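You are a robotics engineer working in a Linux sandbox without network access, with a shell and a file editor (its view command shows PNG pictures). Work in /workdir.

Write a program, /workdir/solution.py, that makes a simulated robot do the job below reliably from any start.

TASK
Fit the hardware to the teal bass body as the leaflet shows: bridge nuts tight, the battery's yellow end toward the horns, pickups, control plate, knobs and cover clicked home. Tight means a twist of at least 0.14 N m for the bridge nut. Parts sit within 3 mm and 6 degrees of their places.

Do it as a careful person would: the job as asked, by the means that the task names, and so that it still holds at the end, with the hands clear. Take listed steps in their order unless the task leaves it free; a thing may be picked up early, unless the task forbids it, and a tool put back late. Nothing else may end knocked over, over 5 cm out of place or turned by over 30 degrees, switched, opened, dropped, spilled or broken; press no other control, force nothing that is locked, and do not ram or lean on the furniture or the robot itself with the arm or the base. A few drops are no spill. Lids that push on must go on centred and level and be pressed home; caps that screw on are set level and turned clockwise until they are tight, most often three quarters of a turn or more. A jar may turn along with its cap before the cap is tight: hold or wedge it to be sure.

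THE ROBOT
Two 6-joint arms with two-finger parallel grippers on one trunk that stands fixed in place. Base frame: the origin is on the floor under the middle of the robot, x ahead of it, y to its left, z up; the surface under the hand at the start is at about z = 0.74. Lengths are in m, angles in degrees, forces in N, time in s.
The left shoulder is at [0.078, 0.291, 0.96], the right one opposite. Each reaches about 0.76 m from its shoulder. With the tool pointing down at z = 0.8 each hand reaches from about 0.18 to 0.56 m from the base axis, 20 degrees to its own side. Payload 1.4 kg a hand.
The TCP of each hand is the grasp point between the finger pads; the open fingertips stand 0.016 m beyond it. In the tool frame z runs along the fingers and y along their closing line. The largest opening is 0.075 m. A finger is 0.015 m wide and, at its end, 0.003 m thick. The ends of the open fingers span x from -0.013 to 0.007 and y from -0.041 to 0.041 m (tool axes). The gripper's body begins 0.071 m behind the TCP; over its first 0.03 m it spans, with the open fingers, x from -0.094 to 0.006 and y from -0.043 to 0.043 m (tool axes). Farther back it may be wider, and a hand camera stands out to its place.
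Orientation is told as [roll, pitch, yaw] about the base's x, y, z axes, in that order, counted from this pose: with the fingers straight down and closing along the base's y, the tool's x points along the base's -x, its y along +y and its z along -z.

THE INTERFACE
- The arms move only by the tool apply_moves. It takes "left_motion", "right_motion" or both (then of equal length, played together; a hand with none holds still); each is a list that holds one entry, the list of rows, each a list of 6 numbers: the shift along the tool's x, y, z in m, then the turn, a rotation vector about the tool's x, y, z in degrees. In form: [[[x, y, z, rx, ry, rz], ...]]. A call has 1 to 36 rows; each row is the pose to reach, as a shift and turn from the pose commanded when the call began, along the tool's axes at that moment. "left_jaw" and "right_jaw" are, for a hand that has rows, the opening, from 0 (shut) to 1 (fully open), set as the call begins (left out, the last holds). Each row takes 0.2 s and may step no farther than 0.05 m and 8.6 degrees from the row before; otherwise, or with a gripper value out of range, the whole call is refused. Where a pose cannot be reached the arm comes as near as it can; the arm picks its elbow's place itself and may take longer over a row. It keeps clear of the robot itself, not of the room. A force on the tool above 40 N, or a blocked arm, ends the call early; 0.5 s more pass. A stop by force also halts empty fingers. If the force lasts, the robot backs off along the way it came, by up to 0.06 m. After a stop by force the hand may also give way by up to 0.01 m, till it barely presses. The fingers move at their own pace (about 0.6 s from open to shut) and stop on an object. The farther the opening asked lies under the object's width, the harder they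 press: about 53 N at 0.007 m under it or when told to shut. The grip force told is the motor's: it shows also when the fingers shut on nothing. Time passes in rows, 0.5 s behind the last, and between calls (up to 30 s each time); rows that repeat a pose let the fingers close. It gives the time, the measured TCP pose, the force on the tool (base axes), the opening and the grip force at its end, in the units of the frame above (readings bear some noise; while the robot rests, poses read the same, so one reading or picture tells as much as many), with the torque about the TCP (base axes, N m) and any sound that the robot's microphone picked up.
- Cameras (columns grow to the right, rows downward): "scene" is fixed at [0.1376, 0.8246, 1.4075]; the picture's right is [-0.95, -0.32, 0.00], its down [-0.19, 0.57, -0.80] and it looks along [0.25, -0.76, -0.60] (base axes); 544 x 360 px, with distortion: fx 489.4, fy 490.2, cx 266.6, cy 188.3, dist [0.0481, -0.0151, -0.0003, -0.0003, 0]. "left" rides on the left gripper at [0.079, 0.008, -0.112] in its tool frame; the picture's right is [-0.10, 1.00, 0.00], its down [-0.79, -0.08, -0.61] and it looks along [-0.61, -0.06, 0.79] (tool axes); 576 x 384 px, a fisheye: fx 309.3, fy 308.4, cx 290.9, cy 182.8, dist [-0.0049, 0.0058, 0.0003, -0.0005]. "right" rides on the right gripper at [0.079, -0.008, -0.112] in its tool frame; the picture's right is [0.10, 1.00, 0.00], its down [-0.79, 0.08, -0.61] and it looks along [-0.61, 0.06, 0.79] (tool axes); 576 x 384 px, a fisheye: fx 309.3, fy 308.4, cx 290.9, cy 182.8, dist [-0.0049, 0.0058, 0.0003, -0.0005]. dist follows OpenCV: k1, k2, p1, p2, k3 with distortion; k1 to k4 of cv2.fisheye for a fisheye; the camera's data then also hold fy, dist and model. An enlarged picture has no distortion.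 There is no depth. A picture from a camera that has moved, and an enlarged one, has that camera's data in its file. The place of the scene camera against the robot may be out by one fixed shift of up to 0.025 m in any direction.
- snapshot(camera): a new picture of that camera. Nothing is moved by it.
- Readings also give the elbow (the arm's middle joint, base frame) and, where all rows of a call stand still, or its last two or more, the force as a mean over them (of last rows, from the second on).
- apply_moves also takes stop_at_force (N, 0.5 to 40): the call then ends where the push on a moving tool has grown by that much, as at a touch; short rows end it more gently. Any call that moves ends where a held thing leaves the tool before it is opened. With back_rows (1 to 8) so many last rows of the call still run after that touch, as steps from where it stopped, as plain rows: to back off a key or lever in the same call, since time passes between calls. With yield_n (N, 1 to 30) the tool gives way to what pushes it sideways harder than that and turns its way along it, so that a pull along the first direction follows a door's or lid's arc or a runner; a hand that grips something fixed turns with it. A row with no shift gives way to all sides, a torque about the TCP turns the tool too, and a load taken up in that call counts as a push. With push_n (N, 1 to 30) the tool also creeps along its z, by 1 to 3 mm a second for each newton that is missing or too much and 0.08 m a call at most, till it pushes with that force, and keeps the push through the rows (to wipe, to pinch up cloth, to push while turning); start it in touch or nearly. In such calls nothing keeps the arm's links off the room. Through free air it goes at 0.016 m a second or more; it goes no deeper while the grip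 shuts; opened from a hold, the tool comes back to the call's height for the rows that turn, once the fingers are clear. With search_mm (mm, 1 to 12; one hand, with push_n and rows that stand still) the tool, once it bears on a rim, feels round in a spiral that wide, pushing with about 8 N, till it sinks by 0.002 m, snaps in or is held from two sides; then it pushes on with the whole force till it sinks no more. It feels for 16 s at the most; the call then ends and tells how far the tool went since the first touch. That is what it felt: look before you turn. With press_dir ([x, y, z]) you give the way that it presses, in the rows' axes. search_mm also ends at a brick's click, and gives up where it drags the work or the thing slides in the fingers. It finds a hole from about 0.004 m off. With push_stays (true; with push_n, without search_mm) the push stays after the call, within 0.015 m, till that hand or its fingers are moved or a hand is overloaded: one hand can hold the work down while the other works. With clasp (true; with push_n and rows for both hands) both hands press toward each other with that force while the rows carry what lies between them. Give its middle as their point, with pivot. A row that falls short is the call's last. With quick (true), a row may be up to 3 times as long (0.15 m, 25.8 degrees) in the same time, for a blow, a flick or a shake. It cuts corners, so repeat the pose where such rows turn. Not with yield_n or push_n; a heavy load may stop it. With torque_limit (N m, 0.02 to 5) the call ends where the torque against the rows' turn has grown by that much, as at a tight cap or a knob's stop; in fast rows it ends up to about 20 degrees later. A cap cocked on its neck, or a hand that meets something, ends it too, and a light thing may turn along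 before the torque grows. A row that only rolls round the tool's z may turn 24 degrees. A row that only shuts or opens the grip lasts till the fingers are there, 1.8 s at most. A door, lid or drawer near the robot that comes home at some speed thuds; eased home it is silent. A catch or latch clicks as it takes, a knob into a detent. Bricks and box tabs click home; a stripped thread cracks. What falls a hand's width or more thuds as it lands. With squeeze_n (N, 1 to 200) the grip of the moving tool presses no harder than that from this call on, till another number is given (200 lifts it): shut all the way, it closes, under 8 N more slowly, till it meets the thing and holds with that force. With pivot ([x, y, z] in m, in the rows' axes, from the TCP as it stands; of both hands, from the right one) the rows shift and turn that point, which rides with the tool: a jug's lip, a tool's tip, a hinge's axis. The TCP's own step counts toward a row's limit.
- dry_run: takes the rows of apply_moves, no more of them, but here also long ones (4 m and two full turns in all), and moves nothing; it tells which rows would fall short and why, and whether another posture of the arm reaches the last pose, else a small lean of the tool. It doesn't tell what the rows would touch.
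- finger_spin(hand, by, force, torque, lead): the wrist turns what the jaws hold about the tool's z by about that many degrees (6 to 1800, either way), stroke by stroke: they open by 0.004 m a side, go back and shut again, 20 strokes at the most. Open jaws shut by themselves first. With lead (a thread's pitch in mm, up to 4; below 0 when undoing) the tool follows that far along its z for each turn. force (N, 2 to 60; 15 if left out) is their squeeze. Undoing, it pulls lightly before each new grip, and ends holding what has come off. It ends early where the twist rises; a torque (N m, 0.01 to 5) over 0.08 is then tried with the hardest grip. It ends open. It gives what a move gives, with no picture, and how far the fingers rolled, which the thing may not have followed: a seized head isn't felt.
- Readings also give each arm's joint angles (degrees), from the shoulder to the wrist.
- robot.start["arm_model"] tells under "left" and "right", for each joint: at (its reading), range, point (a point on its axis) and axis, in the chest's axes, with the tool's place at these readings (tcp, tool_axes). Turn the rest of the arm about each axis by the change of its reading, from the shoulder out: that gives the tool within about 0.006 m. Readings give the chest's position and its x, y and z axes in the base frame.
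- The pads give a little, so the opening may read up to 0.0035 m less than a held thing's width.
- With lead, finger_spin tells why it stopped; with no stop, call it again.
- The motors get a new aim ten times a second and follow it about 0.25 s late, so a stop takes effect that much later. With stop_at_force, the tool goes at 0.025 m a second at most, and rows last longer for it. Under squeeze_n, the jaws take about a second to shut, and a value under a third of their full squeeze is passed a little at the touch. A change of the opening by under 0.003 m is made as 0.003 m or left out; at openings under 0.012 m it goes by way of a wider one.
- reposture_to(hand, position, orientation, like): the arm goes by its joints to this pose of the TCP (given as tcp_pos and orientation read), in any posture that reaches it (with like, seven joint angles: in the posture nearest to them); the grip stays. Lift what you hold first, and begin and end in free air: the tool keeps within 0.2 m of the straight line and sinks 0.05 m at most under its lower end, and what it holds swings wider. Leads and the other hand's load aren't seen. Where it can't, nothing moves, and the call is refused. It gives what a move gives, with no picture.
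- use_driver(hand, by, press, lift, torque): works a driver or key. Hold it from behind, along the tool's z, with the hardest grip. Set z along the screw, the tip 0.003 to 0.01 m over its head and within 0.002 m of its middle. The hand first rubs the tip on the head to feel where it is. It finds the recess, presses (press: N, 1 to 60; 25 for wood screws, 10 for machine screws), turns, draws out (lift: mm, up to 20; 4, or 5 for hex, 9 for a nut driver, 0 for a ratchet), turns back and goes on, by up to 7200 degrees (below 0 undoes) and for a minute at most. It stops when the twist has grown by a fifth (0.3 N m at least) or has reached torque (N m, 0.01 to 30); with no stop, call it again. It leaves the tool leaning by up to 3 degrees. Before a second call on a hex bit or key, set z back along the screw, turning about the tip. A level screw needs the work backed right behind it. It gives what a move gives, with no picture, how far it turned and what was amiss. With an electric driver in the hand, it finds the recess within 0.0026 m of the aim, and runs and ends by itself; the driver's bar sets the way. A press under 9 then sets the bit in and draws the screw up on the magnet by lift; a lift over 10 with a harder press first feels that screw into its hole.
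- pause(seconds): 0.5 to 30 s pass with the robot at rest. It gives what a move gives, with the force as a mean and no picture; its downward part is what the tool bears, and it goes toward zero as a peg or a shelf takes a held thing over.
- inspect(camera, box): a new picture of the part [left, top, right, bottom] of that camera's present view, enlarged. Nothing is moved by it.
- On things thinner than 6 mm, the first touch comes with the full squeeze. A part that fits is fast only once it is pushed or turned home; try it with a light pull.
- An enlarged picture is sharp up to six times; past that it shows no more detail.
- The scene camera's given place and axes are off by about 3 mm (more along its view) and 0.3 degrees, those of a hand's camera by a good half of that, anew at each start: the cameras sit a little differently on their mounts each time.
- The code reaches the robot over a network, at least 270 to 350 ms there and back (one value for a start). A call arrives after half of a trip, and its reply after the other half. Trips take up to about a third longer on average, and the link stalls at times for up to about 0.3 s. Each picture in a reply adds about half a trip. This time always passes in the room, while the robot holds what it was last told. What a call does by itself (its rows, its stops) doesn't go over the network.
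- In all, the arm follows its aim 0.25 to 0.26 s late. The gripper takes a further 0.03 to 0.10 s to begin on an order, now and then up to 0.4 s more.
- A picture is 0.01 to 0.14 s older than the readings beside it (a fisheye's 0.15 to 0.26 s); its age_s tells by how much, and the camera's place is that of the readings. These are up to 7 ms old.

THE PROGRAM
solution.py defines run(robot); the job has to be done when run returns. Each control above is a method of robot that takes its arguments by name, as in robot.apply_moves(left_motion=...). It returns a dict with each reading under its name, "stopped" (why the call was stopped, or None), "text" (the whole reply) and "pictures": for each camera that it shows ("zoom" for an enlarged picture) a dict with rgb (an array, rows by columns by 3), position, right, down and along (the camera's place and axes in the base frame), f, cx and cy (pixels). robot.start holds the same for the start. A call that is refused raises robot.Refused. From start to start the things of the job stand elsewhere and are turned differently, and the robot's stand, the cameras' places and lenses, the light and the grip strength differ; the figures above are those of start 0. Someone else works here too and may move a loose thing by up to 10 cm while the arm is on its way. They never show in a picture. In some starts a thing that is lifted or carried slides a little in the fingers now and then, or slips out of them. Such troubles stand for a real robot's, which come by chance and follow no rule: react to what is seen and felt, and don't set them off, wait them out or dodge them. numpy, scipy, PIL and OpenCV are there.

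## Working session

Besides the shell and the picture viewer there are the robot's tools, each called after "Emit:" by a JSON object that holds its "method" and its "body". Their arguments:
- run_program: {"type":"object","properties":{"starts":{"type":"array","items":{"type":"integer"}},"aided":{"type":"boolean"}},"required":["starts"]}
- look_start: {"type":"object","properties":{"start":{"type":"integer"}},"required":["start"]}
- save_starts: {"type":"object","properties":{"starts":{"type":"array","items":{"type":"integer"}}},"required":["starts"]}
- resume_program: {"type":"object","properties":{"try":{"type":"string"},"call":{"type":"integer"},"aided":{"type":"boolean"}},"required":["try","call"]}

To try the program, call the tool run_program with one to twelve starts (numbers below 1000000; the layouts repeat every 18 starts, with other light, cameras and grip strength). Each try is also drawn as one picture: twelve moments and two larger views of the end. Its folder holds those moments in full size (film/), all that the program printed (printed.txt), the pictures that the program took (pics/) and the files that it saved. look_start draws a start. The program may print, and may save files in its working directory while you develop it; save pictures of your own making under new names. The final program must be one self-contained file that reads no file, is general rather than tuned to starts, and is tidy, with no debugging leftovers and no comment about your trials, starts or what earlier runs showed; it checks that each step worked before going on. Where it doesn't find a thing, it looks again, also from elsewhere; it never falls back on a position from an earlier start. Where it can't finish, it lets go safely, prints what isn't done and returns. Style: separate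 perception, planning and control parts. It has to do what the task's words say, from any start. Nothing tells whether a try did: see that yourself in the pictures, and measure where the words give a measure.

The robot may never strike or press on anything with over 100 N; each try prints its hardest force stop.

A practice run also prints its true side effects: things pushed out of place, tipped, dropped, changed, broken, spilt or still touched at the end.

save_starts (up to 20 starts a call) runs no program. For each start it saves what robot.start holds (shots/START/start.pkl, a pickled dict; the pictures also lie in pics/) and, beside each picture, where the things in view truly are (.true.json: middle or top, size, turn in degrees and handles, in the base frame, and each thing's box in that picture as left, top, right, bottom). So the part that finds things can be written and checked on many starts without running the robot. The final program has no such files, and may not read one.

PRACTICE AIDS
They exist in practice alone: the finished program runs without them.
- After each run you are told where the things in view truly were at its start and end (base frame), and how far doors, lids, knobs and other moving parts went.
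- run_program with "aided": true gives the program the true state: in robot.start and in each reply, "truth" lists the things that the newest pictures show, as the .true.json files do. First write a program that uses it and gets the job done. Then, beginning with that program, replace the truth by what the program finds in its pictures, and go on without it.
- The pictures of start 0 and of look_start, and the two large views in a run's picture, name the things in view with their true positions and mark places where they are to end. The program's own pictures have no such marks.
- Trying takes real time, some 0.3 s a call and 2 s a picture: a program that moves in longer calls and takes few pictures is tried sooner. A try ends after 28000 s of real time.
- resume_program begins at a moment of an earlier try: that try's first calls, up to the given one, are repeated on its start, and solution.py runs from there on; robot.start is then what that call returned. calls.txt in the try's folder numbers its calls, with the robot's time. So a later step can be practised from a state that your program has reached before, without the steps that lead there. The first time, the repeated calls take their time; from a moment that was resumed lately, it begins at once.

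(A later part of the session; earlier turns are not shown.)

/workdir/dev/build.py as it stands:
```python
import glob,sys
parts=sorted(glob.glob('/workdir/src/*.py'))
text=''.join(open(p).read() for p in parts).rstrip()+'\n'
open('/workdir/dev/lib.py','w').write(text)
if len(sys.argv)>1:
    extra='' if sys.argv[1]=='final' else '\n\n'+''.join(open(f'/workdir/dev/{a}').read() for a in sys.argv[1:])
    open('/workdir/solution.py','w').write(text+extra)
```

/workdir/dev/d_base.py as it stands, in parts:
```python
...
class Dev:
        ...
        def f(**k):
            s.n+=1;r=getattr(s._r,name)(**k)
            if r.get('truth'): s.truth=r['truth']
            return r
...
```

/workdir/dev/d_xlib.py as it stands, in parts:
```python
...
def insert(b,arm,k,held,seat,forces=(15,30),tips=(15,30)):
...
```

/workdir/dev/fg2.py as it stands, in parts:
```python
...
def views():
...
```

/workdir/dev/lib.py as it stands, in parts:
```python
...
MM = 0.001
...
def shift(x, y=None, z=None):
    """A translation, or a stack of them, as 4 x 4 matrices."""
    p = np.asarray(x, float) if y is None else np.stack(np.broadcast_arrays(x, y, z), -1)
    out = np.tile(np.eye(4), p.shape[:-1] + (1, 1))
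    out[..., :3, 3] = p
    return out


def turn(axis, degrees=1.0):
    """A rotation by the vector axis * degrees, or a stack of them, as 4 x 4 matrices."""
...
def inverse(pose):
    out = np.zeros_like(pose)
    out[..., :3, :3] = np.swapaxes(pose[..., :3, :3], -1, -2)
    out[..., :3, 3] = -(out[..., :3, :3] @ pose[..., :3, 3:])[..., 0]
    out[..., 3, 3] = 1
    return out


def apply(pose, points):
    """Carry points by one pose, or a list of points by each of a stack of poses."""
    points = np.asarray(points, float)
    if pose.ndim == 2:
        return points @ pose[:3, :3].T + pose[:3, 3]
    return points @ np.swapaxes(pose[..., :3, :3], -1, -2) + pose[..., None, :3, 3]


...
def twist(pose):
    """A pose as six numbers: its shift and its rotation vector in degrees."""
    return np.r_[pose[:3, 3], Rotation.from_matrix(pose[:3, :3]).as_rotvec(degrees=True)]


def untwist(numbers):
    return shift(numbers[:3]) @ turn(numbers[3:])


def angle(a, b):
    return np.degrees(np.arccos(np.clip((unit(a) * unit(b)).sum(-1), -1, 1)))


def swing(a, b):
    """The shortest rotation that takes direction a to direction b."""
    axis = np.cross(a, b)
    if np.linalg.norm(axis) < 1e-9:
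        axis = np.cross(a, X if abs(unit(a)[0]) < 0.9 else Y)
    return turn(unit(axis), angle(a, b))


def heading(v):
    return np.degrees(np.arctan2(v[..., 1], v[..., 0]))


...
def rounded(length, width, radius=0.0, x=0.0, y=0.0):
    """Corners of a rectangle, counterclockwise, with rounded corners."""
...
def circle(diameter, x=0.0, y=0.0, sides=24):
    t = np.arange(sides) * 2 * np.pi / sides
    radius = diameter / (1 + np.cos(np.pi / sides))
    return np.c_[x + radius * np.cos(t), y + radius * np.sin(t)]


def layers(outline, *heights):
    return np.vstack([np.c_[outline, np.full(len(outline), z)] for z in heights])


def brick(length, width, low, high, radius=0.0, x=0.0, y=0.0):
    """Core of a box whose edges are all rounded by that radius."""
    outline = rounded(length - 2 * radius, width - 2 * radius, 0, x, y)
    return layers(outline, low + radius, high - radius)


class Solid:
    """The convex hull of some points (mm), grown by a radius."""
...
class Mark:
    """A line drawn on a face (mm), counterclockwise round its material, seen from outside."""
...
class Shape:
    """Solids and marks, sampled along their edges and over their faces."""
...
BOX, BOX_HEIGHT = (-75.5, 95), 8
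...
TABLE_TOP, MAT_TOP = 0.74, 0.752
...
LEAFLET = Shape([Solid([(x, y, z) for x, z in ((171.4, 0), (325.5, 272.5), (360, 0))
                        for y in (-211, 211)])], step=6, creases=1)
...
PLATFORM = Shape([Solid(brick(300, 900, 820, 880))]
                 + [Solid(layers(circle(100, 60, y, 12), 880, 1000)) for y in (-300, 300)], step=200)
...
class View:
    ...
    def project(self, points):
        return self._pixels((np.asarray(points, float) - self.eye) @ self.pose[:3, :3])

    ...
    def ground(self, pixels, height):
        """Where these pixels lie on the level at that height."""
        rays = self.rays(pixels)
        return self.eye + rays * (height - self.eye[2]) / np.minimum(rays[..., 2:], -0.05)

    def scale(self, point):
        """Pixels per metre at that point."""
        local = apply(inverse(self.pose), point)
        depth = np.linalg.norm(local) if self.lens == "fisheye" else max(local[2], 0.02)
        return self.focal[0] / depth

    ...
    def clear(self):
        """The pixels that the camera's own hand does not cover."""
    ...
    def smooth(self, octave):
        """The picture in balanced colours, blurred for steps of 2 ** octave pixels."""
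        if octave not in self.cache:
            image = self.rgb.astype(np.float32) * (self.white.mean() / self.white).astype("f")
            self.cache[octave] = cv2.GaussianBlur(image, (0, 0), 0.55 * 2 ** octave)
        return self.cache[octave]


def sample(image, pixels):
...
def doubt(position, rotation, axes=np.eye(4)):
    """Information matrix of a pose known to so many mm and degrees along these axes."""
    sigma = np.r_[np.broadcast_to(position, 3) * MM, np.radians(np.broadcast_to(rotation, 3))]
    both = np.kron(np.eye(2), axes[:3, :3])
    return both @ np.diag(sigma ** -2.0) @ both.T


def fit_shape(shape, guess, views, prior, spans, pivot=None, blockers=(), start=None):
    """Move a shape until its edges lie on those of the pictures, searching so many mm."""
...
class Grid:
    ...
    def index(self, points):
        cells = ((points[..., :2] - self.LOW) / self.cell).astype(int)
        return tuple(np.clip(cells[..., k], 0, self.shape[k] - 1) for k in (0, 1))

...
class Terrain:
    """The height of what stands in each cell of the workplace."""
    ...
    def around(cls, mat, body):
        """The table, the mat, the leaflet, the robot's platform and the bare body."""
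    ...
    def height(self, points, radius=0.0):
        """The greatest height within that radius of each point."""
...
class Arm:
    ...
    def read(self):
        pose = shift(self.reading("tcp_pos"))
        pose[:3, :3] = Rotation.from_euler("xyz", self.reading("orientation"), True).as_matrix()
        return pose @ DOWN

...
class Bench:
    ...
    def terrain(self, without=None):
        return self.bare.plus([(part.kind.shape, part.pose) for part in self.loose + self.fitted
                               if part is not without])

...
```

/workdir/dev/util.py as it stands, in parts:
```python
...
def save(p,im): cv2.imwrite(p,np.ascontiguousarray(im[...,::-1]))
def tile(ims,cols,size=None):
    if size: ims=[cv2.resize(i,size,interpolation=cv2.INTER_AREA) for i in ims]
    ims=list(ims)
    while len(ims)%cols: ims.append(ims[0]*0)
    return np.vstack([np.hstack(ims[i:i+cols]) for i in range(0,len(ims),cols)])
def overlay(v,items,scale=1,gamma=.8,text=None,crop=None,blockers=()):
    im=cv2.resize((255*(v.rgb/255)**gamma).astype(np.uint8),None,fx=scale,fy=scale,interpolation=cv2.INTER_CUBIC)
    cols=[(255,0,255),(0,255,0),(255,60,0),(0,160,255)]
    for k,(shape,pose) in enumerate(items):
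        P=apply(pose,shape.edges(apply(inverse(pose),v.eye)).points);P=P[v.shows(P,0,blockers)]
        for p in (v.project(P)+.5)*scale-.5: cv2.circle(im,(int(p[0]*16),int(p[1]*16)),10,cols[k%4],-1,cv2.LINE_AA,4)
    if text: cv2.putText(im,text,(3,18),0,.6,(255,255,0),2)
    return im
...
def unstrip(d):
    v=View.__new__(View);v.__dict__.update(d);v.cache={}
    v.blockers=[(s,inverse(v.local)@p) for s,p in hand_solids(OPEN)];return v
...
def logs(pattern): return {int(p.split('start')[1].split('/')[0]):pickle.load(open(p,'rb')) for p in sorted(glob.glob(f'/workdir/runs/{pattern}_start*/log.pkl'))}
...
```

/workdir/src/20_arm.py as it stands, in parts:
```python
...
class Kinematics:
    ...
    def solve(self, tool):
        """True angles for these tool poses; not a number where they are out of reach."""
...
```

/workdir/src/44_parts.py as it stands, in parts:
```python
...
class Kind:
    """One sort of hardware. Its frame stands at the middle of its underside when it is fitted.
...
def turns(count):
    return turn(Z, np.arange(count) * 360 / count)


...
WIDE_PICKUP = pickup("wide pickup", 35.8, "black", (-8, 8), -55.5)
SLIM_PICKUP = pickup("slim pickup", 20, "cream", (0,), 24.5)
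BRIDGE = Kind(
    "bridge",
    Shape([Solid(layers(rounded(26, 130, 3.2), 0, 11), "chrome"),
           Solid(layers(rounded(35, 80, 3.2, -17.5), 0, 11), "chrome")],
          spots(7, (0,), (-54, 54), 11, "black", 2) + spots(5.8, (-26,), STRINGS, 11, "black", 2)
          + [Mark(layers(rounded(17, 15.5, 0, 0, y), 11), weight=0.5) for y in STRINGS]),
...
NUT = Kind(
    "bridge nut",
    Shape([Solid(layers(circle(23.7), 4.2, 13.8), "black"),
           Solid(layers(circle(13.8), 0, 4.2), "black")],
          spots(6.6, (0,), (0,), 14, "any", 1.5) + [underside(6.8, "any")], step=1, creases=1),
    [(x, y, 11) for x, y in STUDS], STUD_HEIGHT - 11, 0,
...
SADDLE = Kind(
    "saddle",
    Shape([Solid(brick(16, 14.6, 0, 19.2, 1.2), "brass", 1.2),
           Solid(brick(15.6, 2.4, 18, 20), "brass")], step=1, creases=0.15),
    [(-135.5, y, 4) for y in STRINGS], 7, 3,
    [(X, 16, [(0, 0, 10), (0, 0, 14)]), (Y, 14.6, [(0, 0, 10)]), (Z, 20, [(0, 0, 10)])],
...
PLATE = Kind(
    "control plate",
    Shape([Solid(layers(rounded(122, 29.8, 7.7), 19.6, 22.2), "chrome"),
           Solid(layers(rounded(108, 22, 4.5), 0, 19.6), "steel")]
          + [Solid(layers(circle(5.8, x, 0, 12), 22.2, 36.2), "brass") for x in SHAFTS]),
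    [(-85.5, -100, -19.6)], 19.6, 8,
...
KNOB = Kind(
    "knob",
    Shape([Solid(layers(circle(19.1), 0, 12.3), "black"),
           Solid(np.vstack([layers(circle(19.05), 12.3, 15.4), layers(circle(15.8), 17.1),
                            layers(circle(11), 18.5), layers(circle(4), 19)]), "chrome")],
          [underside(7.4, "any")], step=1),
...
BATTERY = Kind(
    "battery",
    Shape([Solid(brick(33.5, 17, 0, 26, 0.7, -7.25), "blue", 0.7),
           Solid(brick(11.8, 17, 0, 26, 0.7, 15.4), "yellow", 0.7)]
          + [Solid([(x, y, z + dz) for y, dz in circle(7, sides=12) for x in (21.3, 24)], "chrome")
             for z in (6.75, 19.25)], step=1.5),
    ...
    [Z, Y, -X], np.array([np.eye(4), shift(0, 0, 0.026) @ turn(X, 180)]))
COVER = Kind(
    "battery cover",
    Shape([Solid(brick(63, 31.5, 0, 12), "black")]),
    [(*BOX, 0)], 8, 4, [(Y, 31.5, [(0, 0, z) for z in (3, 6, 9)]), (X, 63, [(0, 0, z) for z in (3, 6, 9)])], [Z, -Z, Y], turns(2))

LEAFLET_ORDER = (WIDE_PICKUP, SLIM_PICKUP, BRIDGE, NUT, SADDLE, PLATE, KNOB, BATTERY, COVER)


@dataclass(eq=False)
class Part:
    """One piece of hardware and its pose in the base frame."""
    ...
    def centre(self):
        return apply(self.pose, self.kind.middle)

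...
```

View /tmp/a.png

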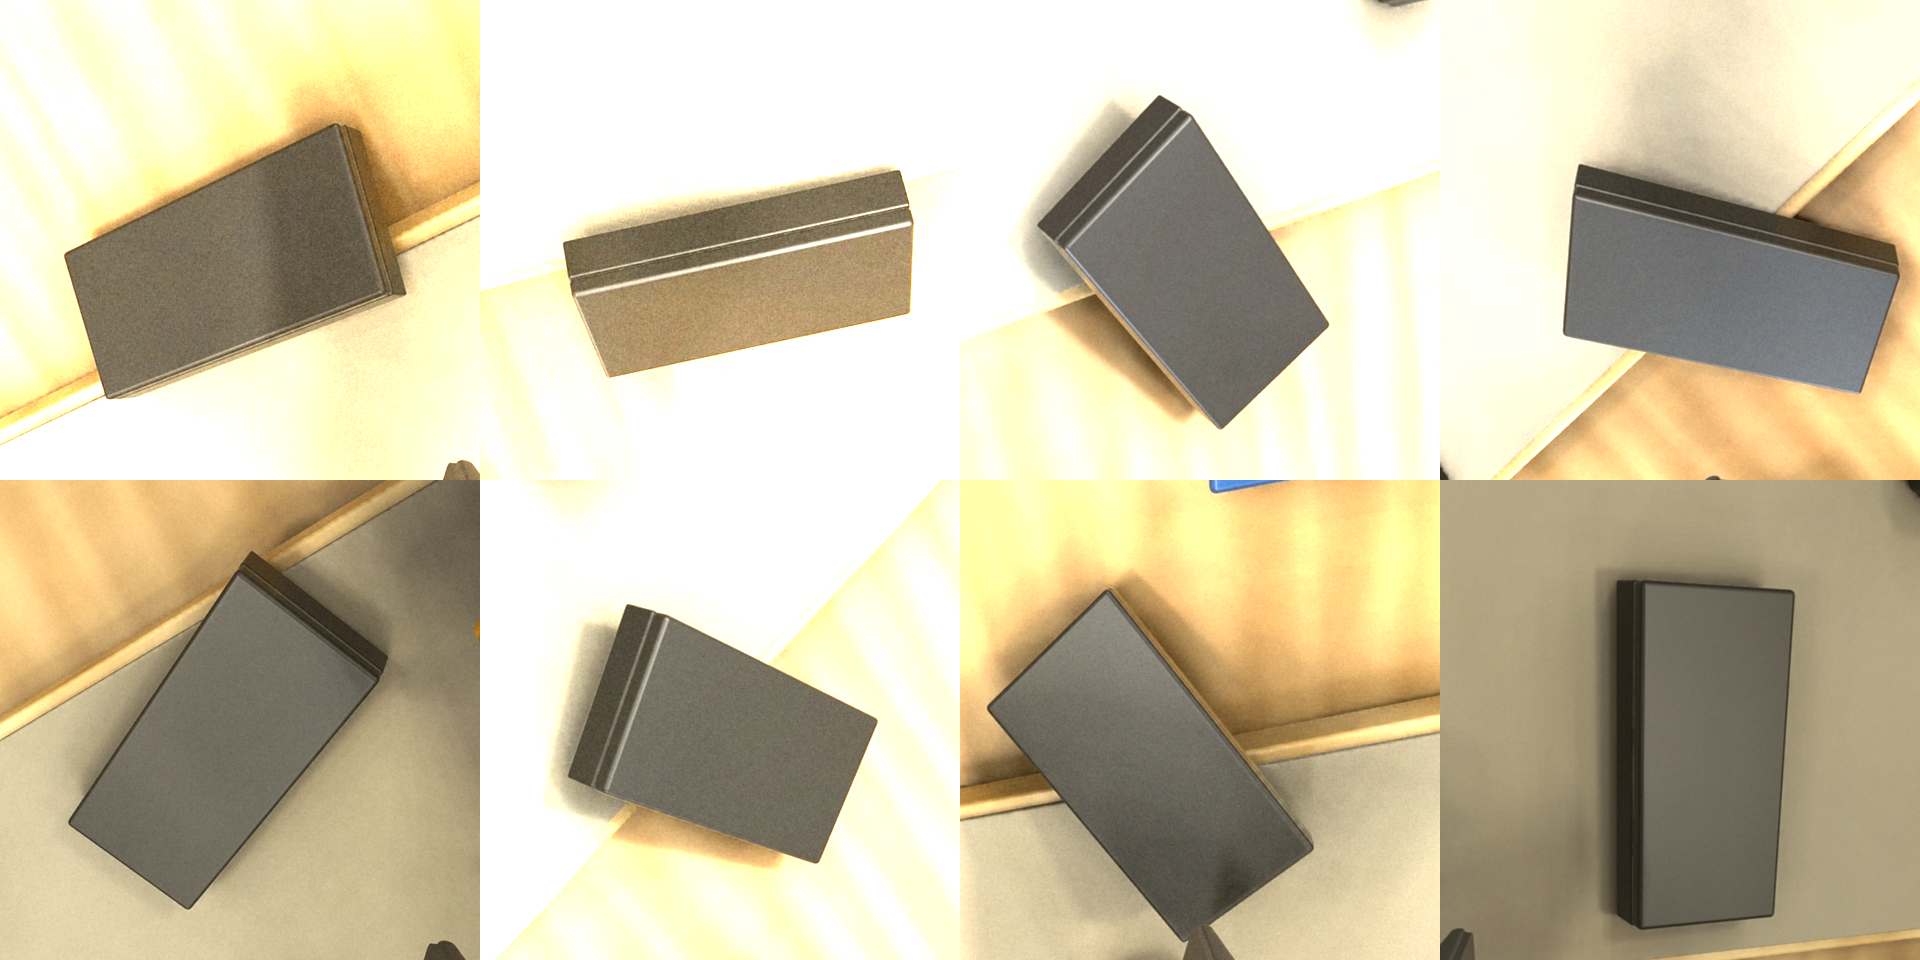

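```bash
cd /workdir && python3 - <<'E'
p='src/44_parts.py';s=open(p).read()
a=s.index('COVER = Kind(');b=s.index('LEAFLET_ORDER')
s=s[:a]+'''COVER = Kind(
    "battery cover",
    Shape([Solid(brick(63, 31.5, 0, 8), "black"), Solid(brick(63, 31.5, 8, 12, 1), "black", 1)],
          [Mark(layers(rounded(57.3, 25.9)[::-1], 0), normal=(0, 0, -1))], step=1.5),
    [(*BOX, 0)], 8, 4,
    [(line, width, [(0, 0, z) for z in (3, 6, 9)]) for line, width in ((Y, 31.5), (X, 63))],
    [Z, -Z, Y], turns(2))

'''+s[b:]
open(p,'w').write(s)
E
cat > src/56_recognise.py <<'E'
# ======================================================================================
# Perception: telling which part lies where, and how
# ======================================================================================

class EdgeMap:
    """A picture spread over a level, as the strength of its edges in twelve directions."""

    BINS = 12

    def __init__(self, view, centre, half, cell):
        self.view, self.centre, self.cell = view, centre, cell
        self.half = int(half / cell)
        run = np.arange(-self.half, self.half + 1) * cell
        points = centre + np.stack(np.meshgrid(run, run, [0], indexing="ij"), -1)[:, :, 0]
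        pixels = view.project(points)
        octave = int(np.clip(np.log2(1.5 * cell * view.scale(centre)), 0, 3))
        image = sample(view.smooth(octave), pixels)
        self.shown = (((pixels > 3) & (pixels < view.size - 4)).all(-1)
                      & (sample(view.clear().astype(np.float32), pixels) > 0.9))
        dx, dy = np.gradient(image, axis=(0, 1))
        xx, yy, xy = (dx * dx).mean(2), (dy * dy).mean(2), (dx * dy).mean(2)
        size, direction = np.sqrt(xx + yy), 0.5 * np.arctan2(2 * xy, xx - yy)
        strength = size ** 2 / (size ** 2 + (1.2 + 0.03 * image.mean(2)) ** 2)
        cells = np.stack(np.indices(size.shape)[::-1], -1)
        across = np.stack([np.sin(direction), np.cos(direction)], -1)
        strength *= self.shown & (size >= np.maximum(sample(size, cells + across),
                                                     sample(size, cells - across)))
        self.layers = []
        for k in range(self.BINS):
            layer = (strength * np.cos(direction - k * np.pi / self.BINS) ** 8).astype(np.float32)
            for radius, share in ((3, 0.85), (3, 0.6)):
                layer = np.maximum(layer, share * cv2.dilate(layer, np.ones((radius, radius))))
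            self.layers.append(np.where(self.shown, layer - 0.35, 0))
        self.layers = np.array(self.layers, np.float32)

    def best_shift(self, shape, pose, span):
        """The best score of the shape within so far of this pose, and the shift that has it."""
        eye = self.view.eye
        edges = shape.edges(apply(inverse(pose), eye))
        edges = edges[slice(None, None, max(1, len(edges.weight) // 90))]
        points = apply(pose, np.array([edges.points, edges.points + 1e-4 * edges.along]).reshape(-1, 3))
        flat = eye + (points - eye) * (self.centre[2] - eye[2]) / (points[:, 2:] - eye[2])
        flat, ahead = ((flat - self.centre)[:, :2] / self.cell + self.half).reshape(2, -1, 2)
        bins = np.round((heading(ahead - flat) + 90) / 180 * self.BINS).astype(int) % self.BINS
        steps, side = np.arange(-int(span / self.cell), int(span / self.cell) + 1), 2 * self.half + 1
        row, column = np.clip(np.round(flat).astype(int), steps[-1], side - 1 - steps[-1]).T
        windows = np.lib.stride_tricks.sliding_window_view(self.layers, (len(steps),) * 2, (1, 2))
        score = np.tensordot(edges.weight / edges.weight.sum(),
                             windows[bins, row - steps[-1], column - steps[-1]], 1)
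        i, j = np.unravel_index(score.argmax(), score.shape)
        return score[i, j], np.array([steps[i], steps[j], 0]) * self.cell


@cache
def attitudes(kind, leaning):
    """Ways in which a part can lie: on its faces or, if it may lean, also tipped from them."""
    ups = np.array(kind.faces)
    if leaning:
        tips = turn(Z, np.arange(0, 360, 90)) @ turn(X, 24)
        ups = np.vstack([ups] + [(swing(Z, up) @ tips)[:, :3, 2] for up in ups])
    if kind.round:
        tilts = np.arange(0, 181, 22.5) if leaning else angle(ups, Z)
        ups = turn(Y, np.unique(tilts))[:, :3, 2]
    step = np.clip(0.35 / kind.shape.reach, 5, 15)
    found = np.zeros((0, 4, 4))
    for pose in np.vstack([turn(Z, np.arange(0, 360, step)) @ swing(up, Z) for up in ups]):
        if kind.round:
            alike = found[:, :3, 2] @ pose[:3, 2] > np.cos(np.radians(5))
        else:
            alike = np.einsum("nij,tij->nt", found[:, :3, :3], (pose @ kind.twins)[:, :3, :3]) > 2.998
        if not alike.any():
            found = np.concatenate([found, pose[None]])
    return found


def lay_down(kind, attitude, place):
    """The pose of a part that lies in this attitude with its middle over a point of the ground."""
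    lowest = apply(attitude, kind.shape.hull - kind.middle)[:, 2].min()
    return shift(place - lowest * Z) @ attitude @ shift(-kind.middle)


def scan_poses(view, kind, point, span, ground, leaning, count):
    """The poses near a point in view at which the part's edges best match the picture's."""
    size = np.linalg.norm(np.ptp(kind.shape.hull, axis=0))
    cell = max(0.55 * MM, size / 110)
    place = view.ground(view.project(point), ground + 0.012)
    edges = EdgeMap(view, place, span + 0.62 * size + 0.01, cell)
    tries = []
    for attitude in attitudes(kind, leaning):
        pose = lay_down(kind, attitude, np.r_[place[:2], ground])
        middle = apply(pose, kind.middle)
        pose = shift(view.ground(view.project(place), middle[2]) - middle) @ pose
        score, move = edges.best_shift(kind.shape, pose, span)
        tries.append((score, shift(move) @ pose))
    return sorted(tries, key=lambda entry: -entry[0])[:count]


def fit_views(shape, guess, views, prior, pivot, rounds, blockers=()):
    """Fit a shape to several views whose places may each be a little off."""
    play, move = np.linalg.inv(doubt(0.6, 0.2)), np.zeros(6)
    pose, degrees = guess, np.repeat([1, 180 / np.pi], 3)
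    for spans in rounds:
        fits = [fit_shape(shape, guess, [view], prior, spans, pivot, blockers, pose)
                for view in views]
        total, pull = prior.copy(), np.zeros(6)
        for fit in fits:
            own = twist(shift(-pivot) @ fit.pose @ inverse(guess) @ shift(pivot)) / degrees
            damping = np.linalg.inv(np.eye(6) + fit.information @ play * (len(views) > 1))
            total += damping @ fit.information
            pull += damping @ (fit.information + prior) @ own
        move = np.linalg.solve(total, pull)
        pose = shift(pivot) @ untwist(move * degrees) @ shift(-pivot) @ guess
    return pose, total
E
python3 dev/build.py && cat > /tmp/r1.py <<'E'
import sys;sys.path.insert(0,'/workdir/dev')
from util import *
TN={'bass bridge':BRIDGE,'string saddle':SADDLE,'bass battery':BATTERY,'wide pickup':WIDE_PICKUP,'slim pickup':SLIM_PICKUP,'bridge nut':NUT,'control plate':PLATE,'dome knob':KNOB,'battery cover':COVER}
for k in LEAFLET_ORDER:
    t=time.time();print(k.name,len(attitudes(k,False)),len(attitudes(k,True)),round(time.time()-t,2),len(k.shape.point))
L=logs('029');l=L[2];T=Terrain.around(l['mat'],l['body']);ims=[]
for vs,t,c in l['close']:
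    k=TN[t['name']]
    for d in vs:
        v=unstrip(d);t0=time.time();g=T.height(c[None])[0]
        r=scan_poses(v,k,c+[.003,.002,0],.008,g,T.height(c[None],.03)[0]>g+.003 or t['tilt']>5,3)
        ims.append(cv2.resize(overlay(v,[(k.shape,r[0][1])],text='%.2f %.2f %.1fs'%(r[0][0],r[1][0],time.time()-t0)),(288,288),interpolation=cv2.INTER_AREA))
save('/tmp/a.png',tile(ims,6))
E
python3 /tmp/r1.py
```

```text
wide pickup 178 886 0.05 676
slim pickup 228 1140 0.07 596
bridge 69 345 0.01 746
bridge nut 26 170 0.0 576
saddle 60 300 0.01 208
control plate 101 505 0.02 1104
knob 26 170 0.0 936
battery 111 555 0.02 416
battery cover 76 380 0.02 382
```

View /tmp/a.png

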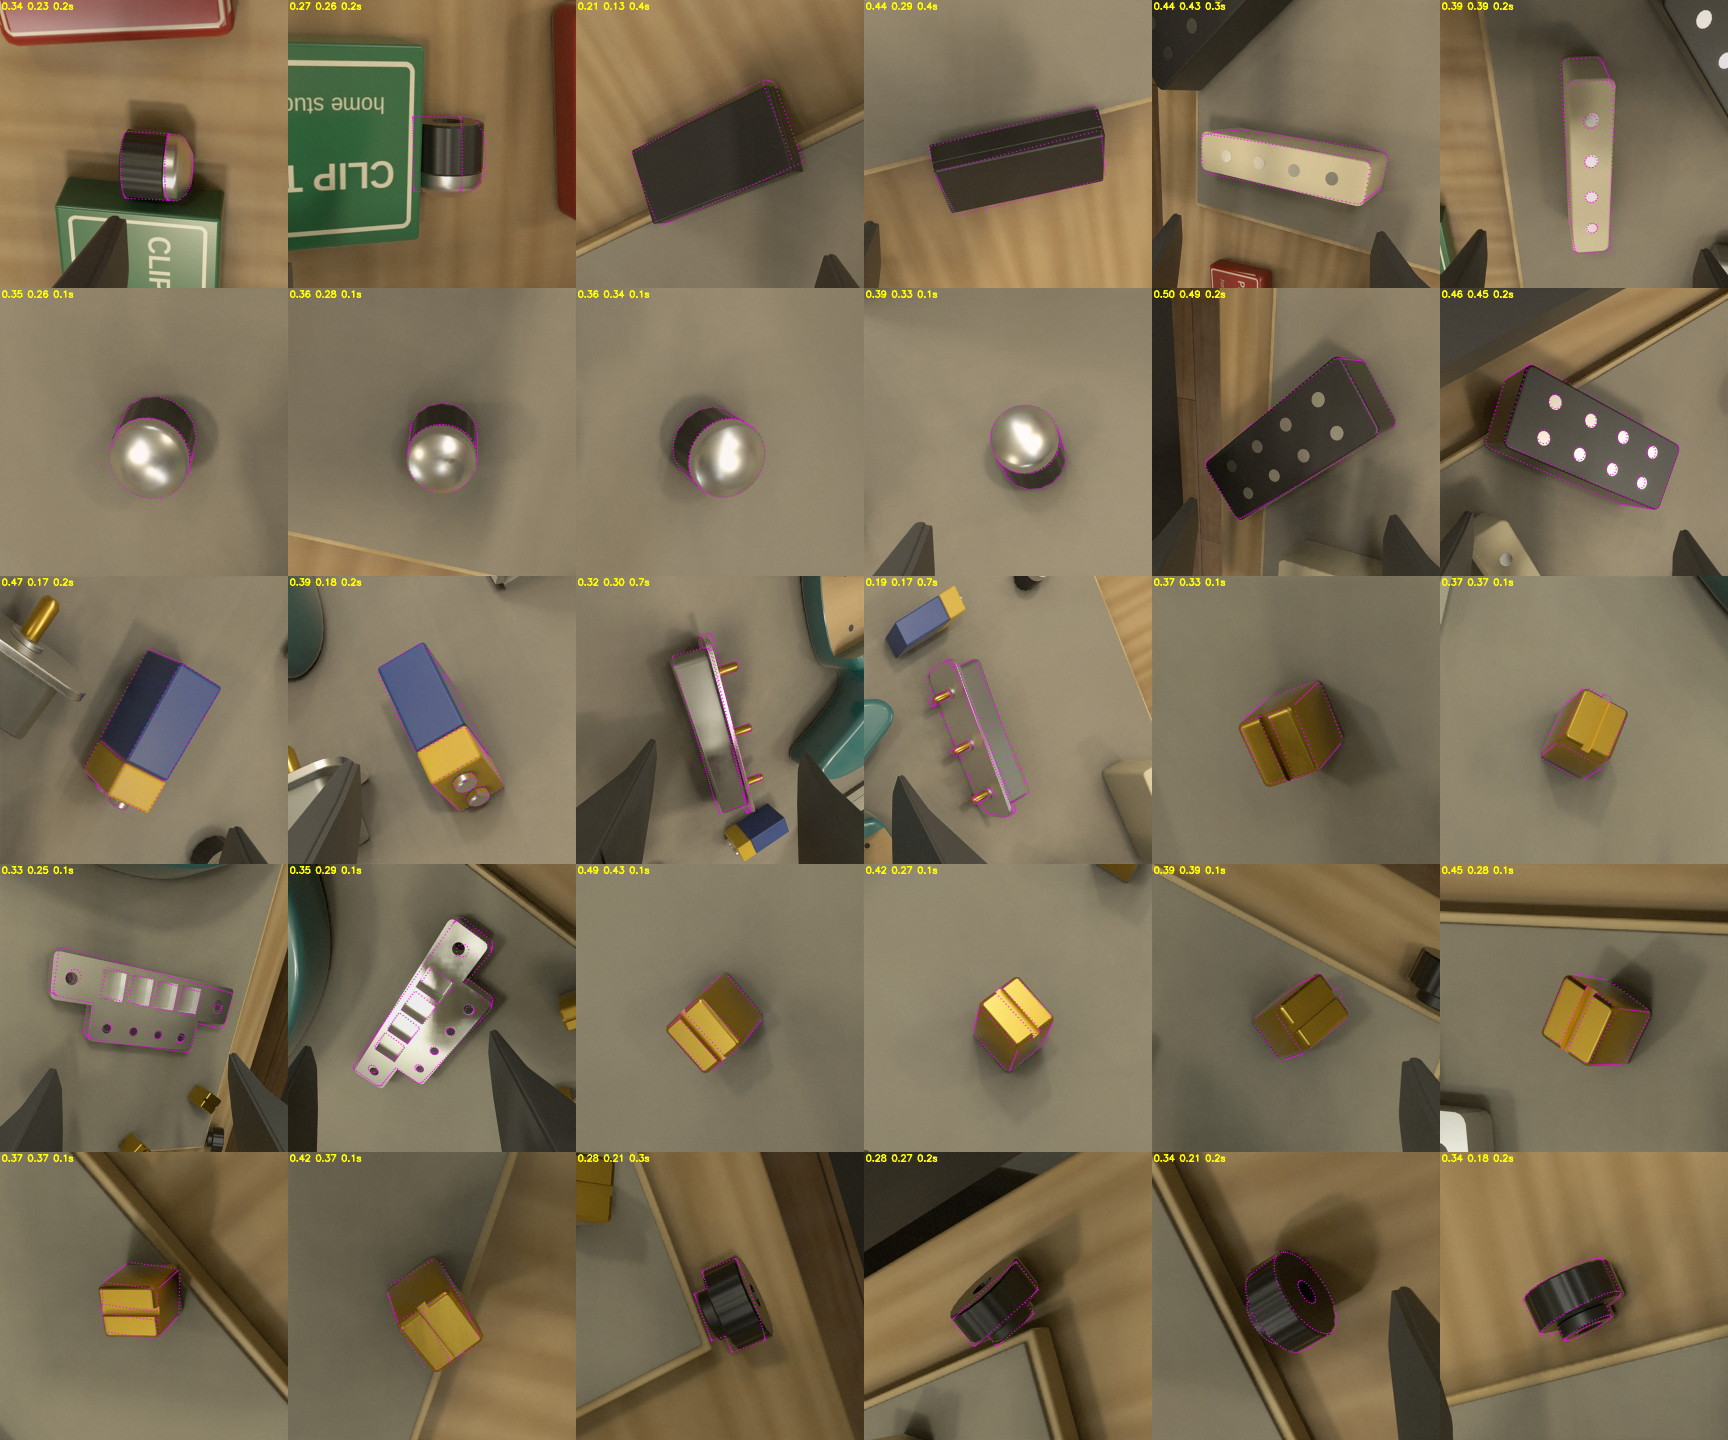

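```bash
cd /workdir && python3 - <<'E'
p='src/44_parts.py';s=open(p).read()
s=s.replace('''           Solid(brick(15.6, 2.4, 18, 20), "brass")], step=1, creases=0.15),''','''           Solid(brick(15.6, 2.4, 18, 20), "brass")],
          [Mark(layers(rounded(15.6, 2.4), 20))], step=1, creases=0.15),''')
open(p,'w').write(s)
E
cat >> src/56_recognise.py <<'E'


@dataclass
class Finding:
    """A part as some views show it; evidence is the length of edge (m) that speaks for it."""
    part: Part
    evidence: float
    support: float
    information: np.ndarray


def rest_doubt(leaning):
    return doubt(4, 12) if leaning else doubt((4, 4, 1), (0.7, 0.7, 8))


def judge(kind, pose, views, blockers):
    """How well the views bear a pose out, each with a little play."""
    fits = [fit_shape(kind.shape, pose, [view], doubt(0.6, 0.7), (1.2, 0.8),
                      apply(pose, kind.middle), blockers) for view in views]
    length = sum(fit.length for fit in fits)
    support = sum(fit.length * fit.support for fit in fits) / max(length, 1e-9)
    return length * (support - 0.3) / len(views), support


def recognise(kind, views, point, span, terrain, blockers=()):
    """The pose near a point in which a part of this kind best explains the views."""
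    around = point + (kind.shape.reach + span) * np.c_[circle(2, sides=8), np.zeros(8)]
    grounds = np.unique(np.minimum(terrain.height(np.vstack([point, around])), MAT_TOP).round(3))
    uneven = grounds.min() < MAT_TOP - 0.002
    tries = [(pose, leaning) for view in views for leaning in {False, uneven}
             for ground in ([grounds.min() + 0.002] if leaning else grounds)
             for _, pose in scan_poses(view, kind, point, span, ground, leaning, 5)]
    findings = []
    for pose, leaning in tries:
        pose, information = fit_views(kind.shape, pose, views, rest_doubt(leaning),
                                      apply(pose, kind.middle), [(4, 2.5), (2, 1.2), (1,)], blockers)
        evidence, support = judge(kind, pose, views, blockers)
        findings.append(Finding(Part(kind, pose), evidence * (0.9 if leaning else 1), support,
                                information))
    return sorted(findings, key=lambda finding: -finding.evidence)
E
python3 dev/build.py && cat > dev/rec1.py <<'E'
import sys;sys.path.insert(0,'/workdir/dev')
from util import *
from multiprocessing import Pool
TN={'bass bridge':BRIDGE,'string saddle':SADDLE,'bass battery':BATTERY,'wide pickup':WIDE_PICKUP,'slim pickup':SLIM_PICKUP,'bridge nut':NUT,'control plate':PLATE,'dome knob':KNOB,'battery cover':COVER}
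L={**logs('029'),**logs('030')}
def check(k,pose,t,c):
    tilt=angle(pose[:3,2],Z);d=(apply(pose,k.middle)-c)*1e3
    yaw=0 if k.round or t['tilt']>45 else (heading(pose[:3,0])-t['yaw']+90)%180-90
    dt=tilt-t['tilt']
    if k is BATTERY: dt=min(tilt,180-tilt)
    return d,dt,yaw
def job(s):
    l=L[s];T=Terrain.around(l['mat'],l['body']);out=[];bl=[(PLATFORM,np.eye(4),.003),(LEAFLET,l['mat'],.003)]
    for i,(vs,t,c) in enumerate(l['close']):
        k=TN[t['name']]
        if len(sys.argv)>1 and not any(a in k.name for a in sys.argv[1:]): continue
        vs=[unstrip(d) for d in vs];t0=time.time()
        F=recognise(k,vs,c+[.002,-.002,0],.006,T,bl);f=F[0]
        d,dt,dy=check(k,f.part.pose,t,c)
        other=next((g for g in F if angle(g.part.pose[:3,2],f.part.pose[:3,2])>30),None)
        bad=np.linalg.norm(d)>3.5 or abs(dt)>5 or abs(dy)>5
        out.append(dict(s=s,i=i,kind=k.name,pose=f.part.pose,bad=bad,line='%d.%d %s T%d d%s dt %.0f dy %.0f E %.0f sup %.2f other %.0f  %.1fs'%(s,i,k.name,t['tilt'],d.round(1),dt,dy,f.evidence*1e3,f.support,other.evidence*1e3 if other else 0,time.time()-t0),sup=f.support,E=f.evidence,time=time.time()-t0,margin=other.evidence/f.evidence if other else 0))
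    return out
if __name__=='__main__':
    R=sum(Pool(2).map(job,list(L)),[]);pickle.dump(R,open('/tmp/rec1.pkl','wb'));ims=[];K={k.name:k for k in LEAFLET_ORDER}
    for r in R:
        if r['bad'] or r['margin']>.92:
            print('BAD' if r['bad'] else 'close',r['line'])
        if r['bad']: ims+=[cv2.resize(overlay(unstrip(d),[(K[r['kind']].shape,r['pose'])],text='%d.%d'%(r['s'],r['i'])),(320,320),interpolation=cv2.INTER_AREA) for d in L[r['s']]['close'][r['i']][0]]
    for k in K:
        m=[r for r in R if r['kind']==k and not r['bad']]
        if m: print(k,len(m),'sup',np.percentile([r['sup'] for r in m],[0,20,50]).round(2),'E',np.percentile([r['E']*1e3 for r in m],[0,20,50]).round(0),'t',np.mean([r['time'] for r in m]).round(1))
    if ims: save('/tmp/a.png',tile(ims[:30],6))
E
OMP_NUM_THREADS=1 OPENBLAS_NUM_THREADS=1 python3 dev/rec1.py
```

```text
BAD 2.0 knob T87 d[0.1 1.2 4.4] dt -1 dy 0 E 28 sup 0.61 other 7  2.3s
BAD 2.1 battery cover T28 d[ 1.4 -1.1  1.4] dt -6 dy -0 E 48 sup 0.57 other 19  4.9s
close 2.2 slim pickup T0 d[ 0.6 -0.2  0.3] dt 0 dy 0 E 121 sup 0.73 other 114  4.1s
BAD 7.0 battery cover T20 d[ 2.9 -1.5 -2.2] dt -2 dy -0 E 33 sup 0.49 other -14  2.8s
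close 7.3 slim pickup T90 d[ 1.1 -1.3  0. ] dt 0 dy 0 E 88 sup 0.62 other 85  3.6s
BAD 7.8 saddle T90 d[-0.6  5.4 26.1] dt -2 dy 0 E 31 sup 0.59 other 27  2.1s
close 18.0 slim pickup T88 d[-3.   0.8  0.9] dt 3 dy 0 E 123 sup 0.81 other 123  6.0s
close 18.14 bridge nut T154 d[1.8 1.4 2.3] dt -0 dy 0 E 37 sup 0.59 other 37  2.2s
BAD 21.1 battery cover T0 d[-0.5 -3.1  2.1] dt 1 dy 0 E 102 sup 0.80 other 33  2.6s
BAD 21.4 knob T0 d[-3.8 -1.8  9.6] dt 1 dy 0 E 11 sup 0.40 other 10  1.9s
BAD 21.5 knob T0 d[-0.7 -2.4  1.1] dt 179 dy 0 E 18 sup 0.43 other 2  0.7s
close 23.4 slim pickup T90 d[-0.2  0.7  1.2] dt -0 dy 0 E 119 sup 0.73 other 114  3.5s
BAD 23.8 bridge nut T19 d[-4.4  1.   2. ] dt -2 dy 0 E 41 sup 0.64 other -5  1.9s
BAD 23.13 saddle T0 d[-2.4  3.4 -0.5] dt 1 dy 1 E 24 sup 0.51 other 3  0.7s
BAD 23.14 bridge nut T0 d[-3.8  1.1  2. ] dt 1 dy 0 E 57 sup 0.72 other 10  2.7s
BAD 26.0 battery cover T19 d[ 2.4 -0.5  3.2] dt -0 dy -0 E 61 sup 0.70 other 21  3.8s
close 26.1 slim pickup T90 d[ 0.6 -0.7  1.9] dt -0 dy 0 E 116 sup 0.73 other 114  6.3s
BAD 26.3 knob T0 d[ 2.6 -2.8  1.1] dt 0 dy 0 E 20 sup 0.48 other 4  0.7s
BAD 27.0 knob T0 d[-2.  -4.3  0.1] dt 1 dy 0 E 26 sup 0.53 other 13  0.7s
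BAD 27.1 battery cover T0 d[ 2.7 -0.2  3.5] dt 1 dy -0 E 91 sup 0.76 other 28  0.8s
BAD 27.3 control plate T0 d[-0.4 -3.7  0.4] dt 2 dy -1 E 186 sup 0.72 other -1  1.0s
BAD 27.6 knob T0 d[ 2.7 -4.7  0.8] dt 0 dy 0 E 22 sup 0.50 other 9  0.6s
close 27.8 saddle T90 d[-2.1  1.7  1.3] dt 1 dy 0 E 24 sup 0.61 other 22  2.0s
BAD 29.1 battery cover T0 d[ 0.1 -7.7 -0.4] dt 2 dy 1 E 43 sup 0.52 other 23  2.7s
BAD 29.2 knob T0 d[-2.5 -3.  -0.4] dt 0 dy 0 E 27 sup 0.55 other 13  0.8s
BAD 29.3 control plate T78 d[ 0.8 -3.4  1.7] dt 0 dy 0 E 202 sup 0.67 other 19  5.7s
BAD 29.4 knob T0 d[-0.6 -2.6 -0.5] dt 179 dy 0 E 13 sup 0.39 other 12  0.9s
close 29.5 wide pickup T0 d[-1.2 -0.3 -0.3] dt 0 dy 0 E 168 sup 0.72 other 156  1.2s
close 31.0 knob T0 d[0.4 2.1 0.5] dt 0 dy 0 E 19 sup 0.47 other 17  2.7s
close 31.2 slim pickup T90 d[0.9 1.6 1.6] dt 0 dy 0 E 116 sup 0.77 other 109  0.9s
close 31.4 wide pickup T0 d[0.3 0.7 0.5] dt 0 dy -1 E 159 sup 0.70 other 149  1.0s
BAD 34.0 knob T180 d[ 0.3 -1.2  6.5] dt -1 dy 0 E 39 sup 0.57 other 25  2.1s
close 34.1 slim pickup T90 d[-1.4 -0.3  1.3] dt -0 dy 0 E 118 sup 0.79 other 113  3.8s
wide pickup 10 sup [0.61 0.67 0.72] E [114. 140. 160.] t 1.7
slim pickup 10 sup [0.62 0.68 0.73] E [ 88.  94. 116.] t 3.9
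bridge 10 sup [0.55 0.74 0.75] E [178. 301. 316.] t 1.3
bridge nut 18 sup [0.51 0.61 0.68] E [24. 40. 49.] t 1.7
saddle 38 sup [0.36 0.51 0.57] E [ 7. 24. 30.] t 1.3
control plate 8 sup [0.48 0.59 0.66] E [ 94. 142. 183.] t 2.5
knob 21 sup [0.43 0.51 0.65] E [13. 23. 39.] t 1.4
battery 10 sup [0.47 0.6  0.69] E [40. 64. 84.] t 1.0
battery cover 4 sup [0.79 0.8  0.81] E [ 97. 100. 105.] t 2.6
```

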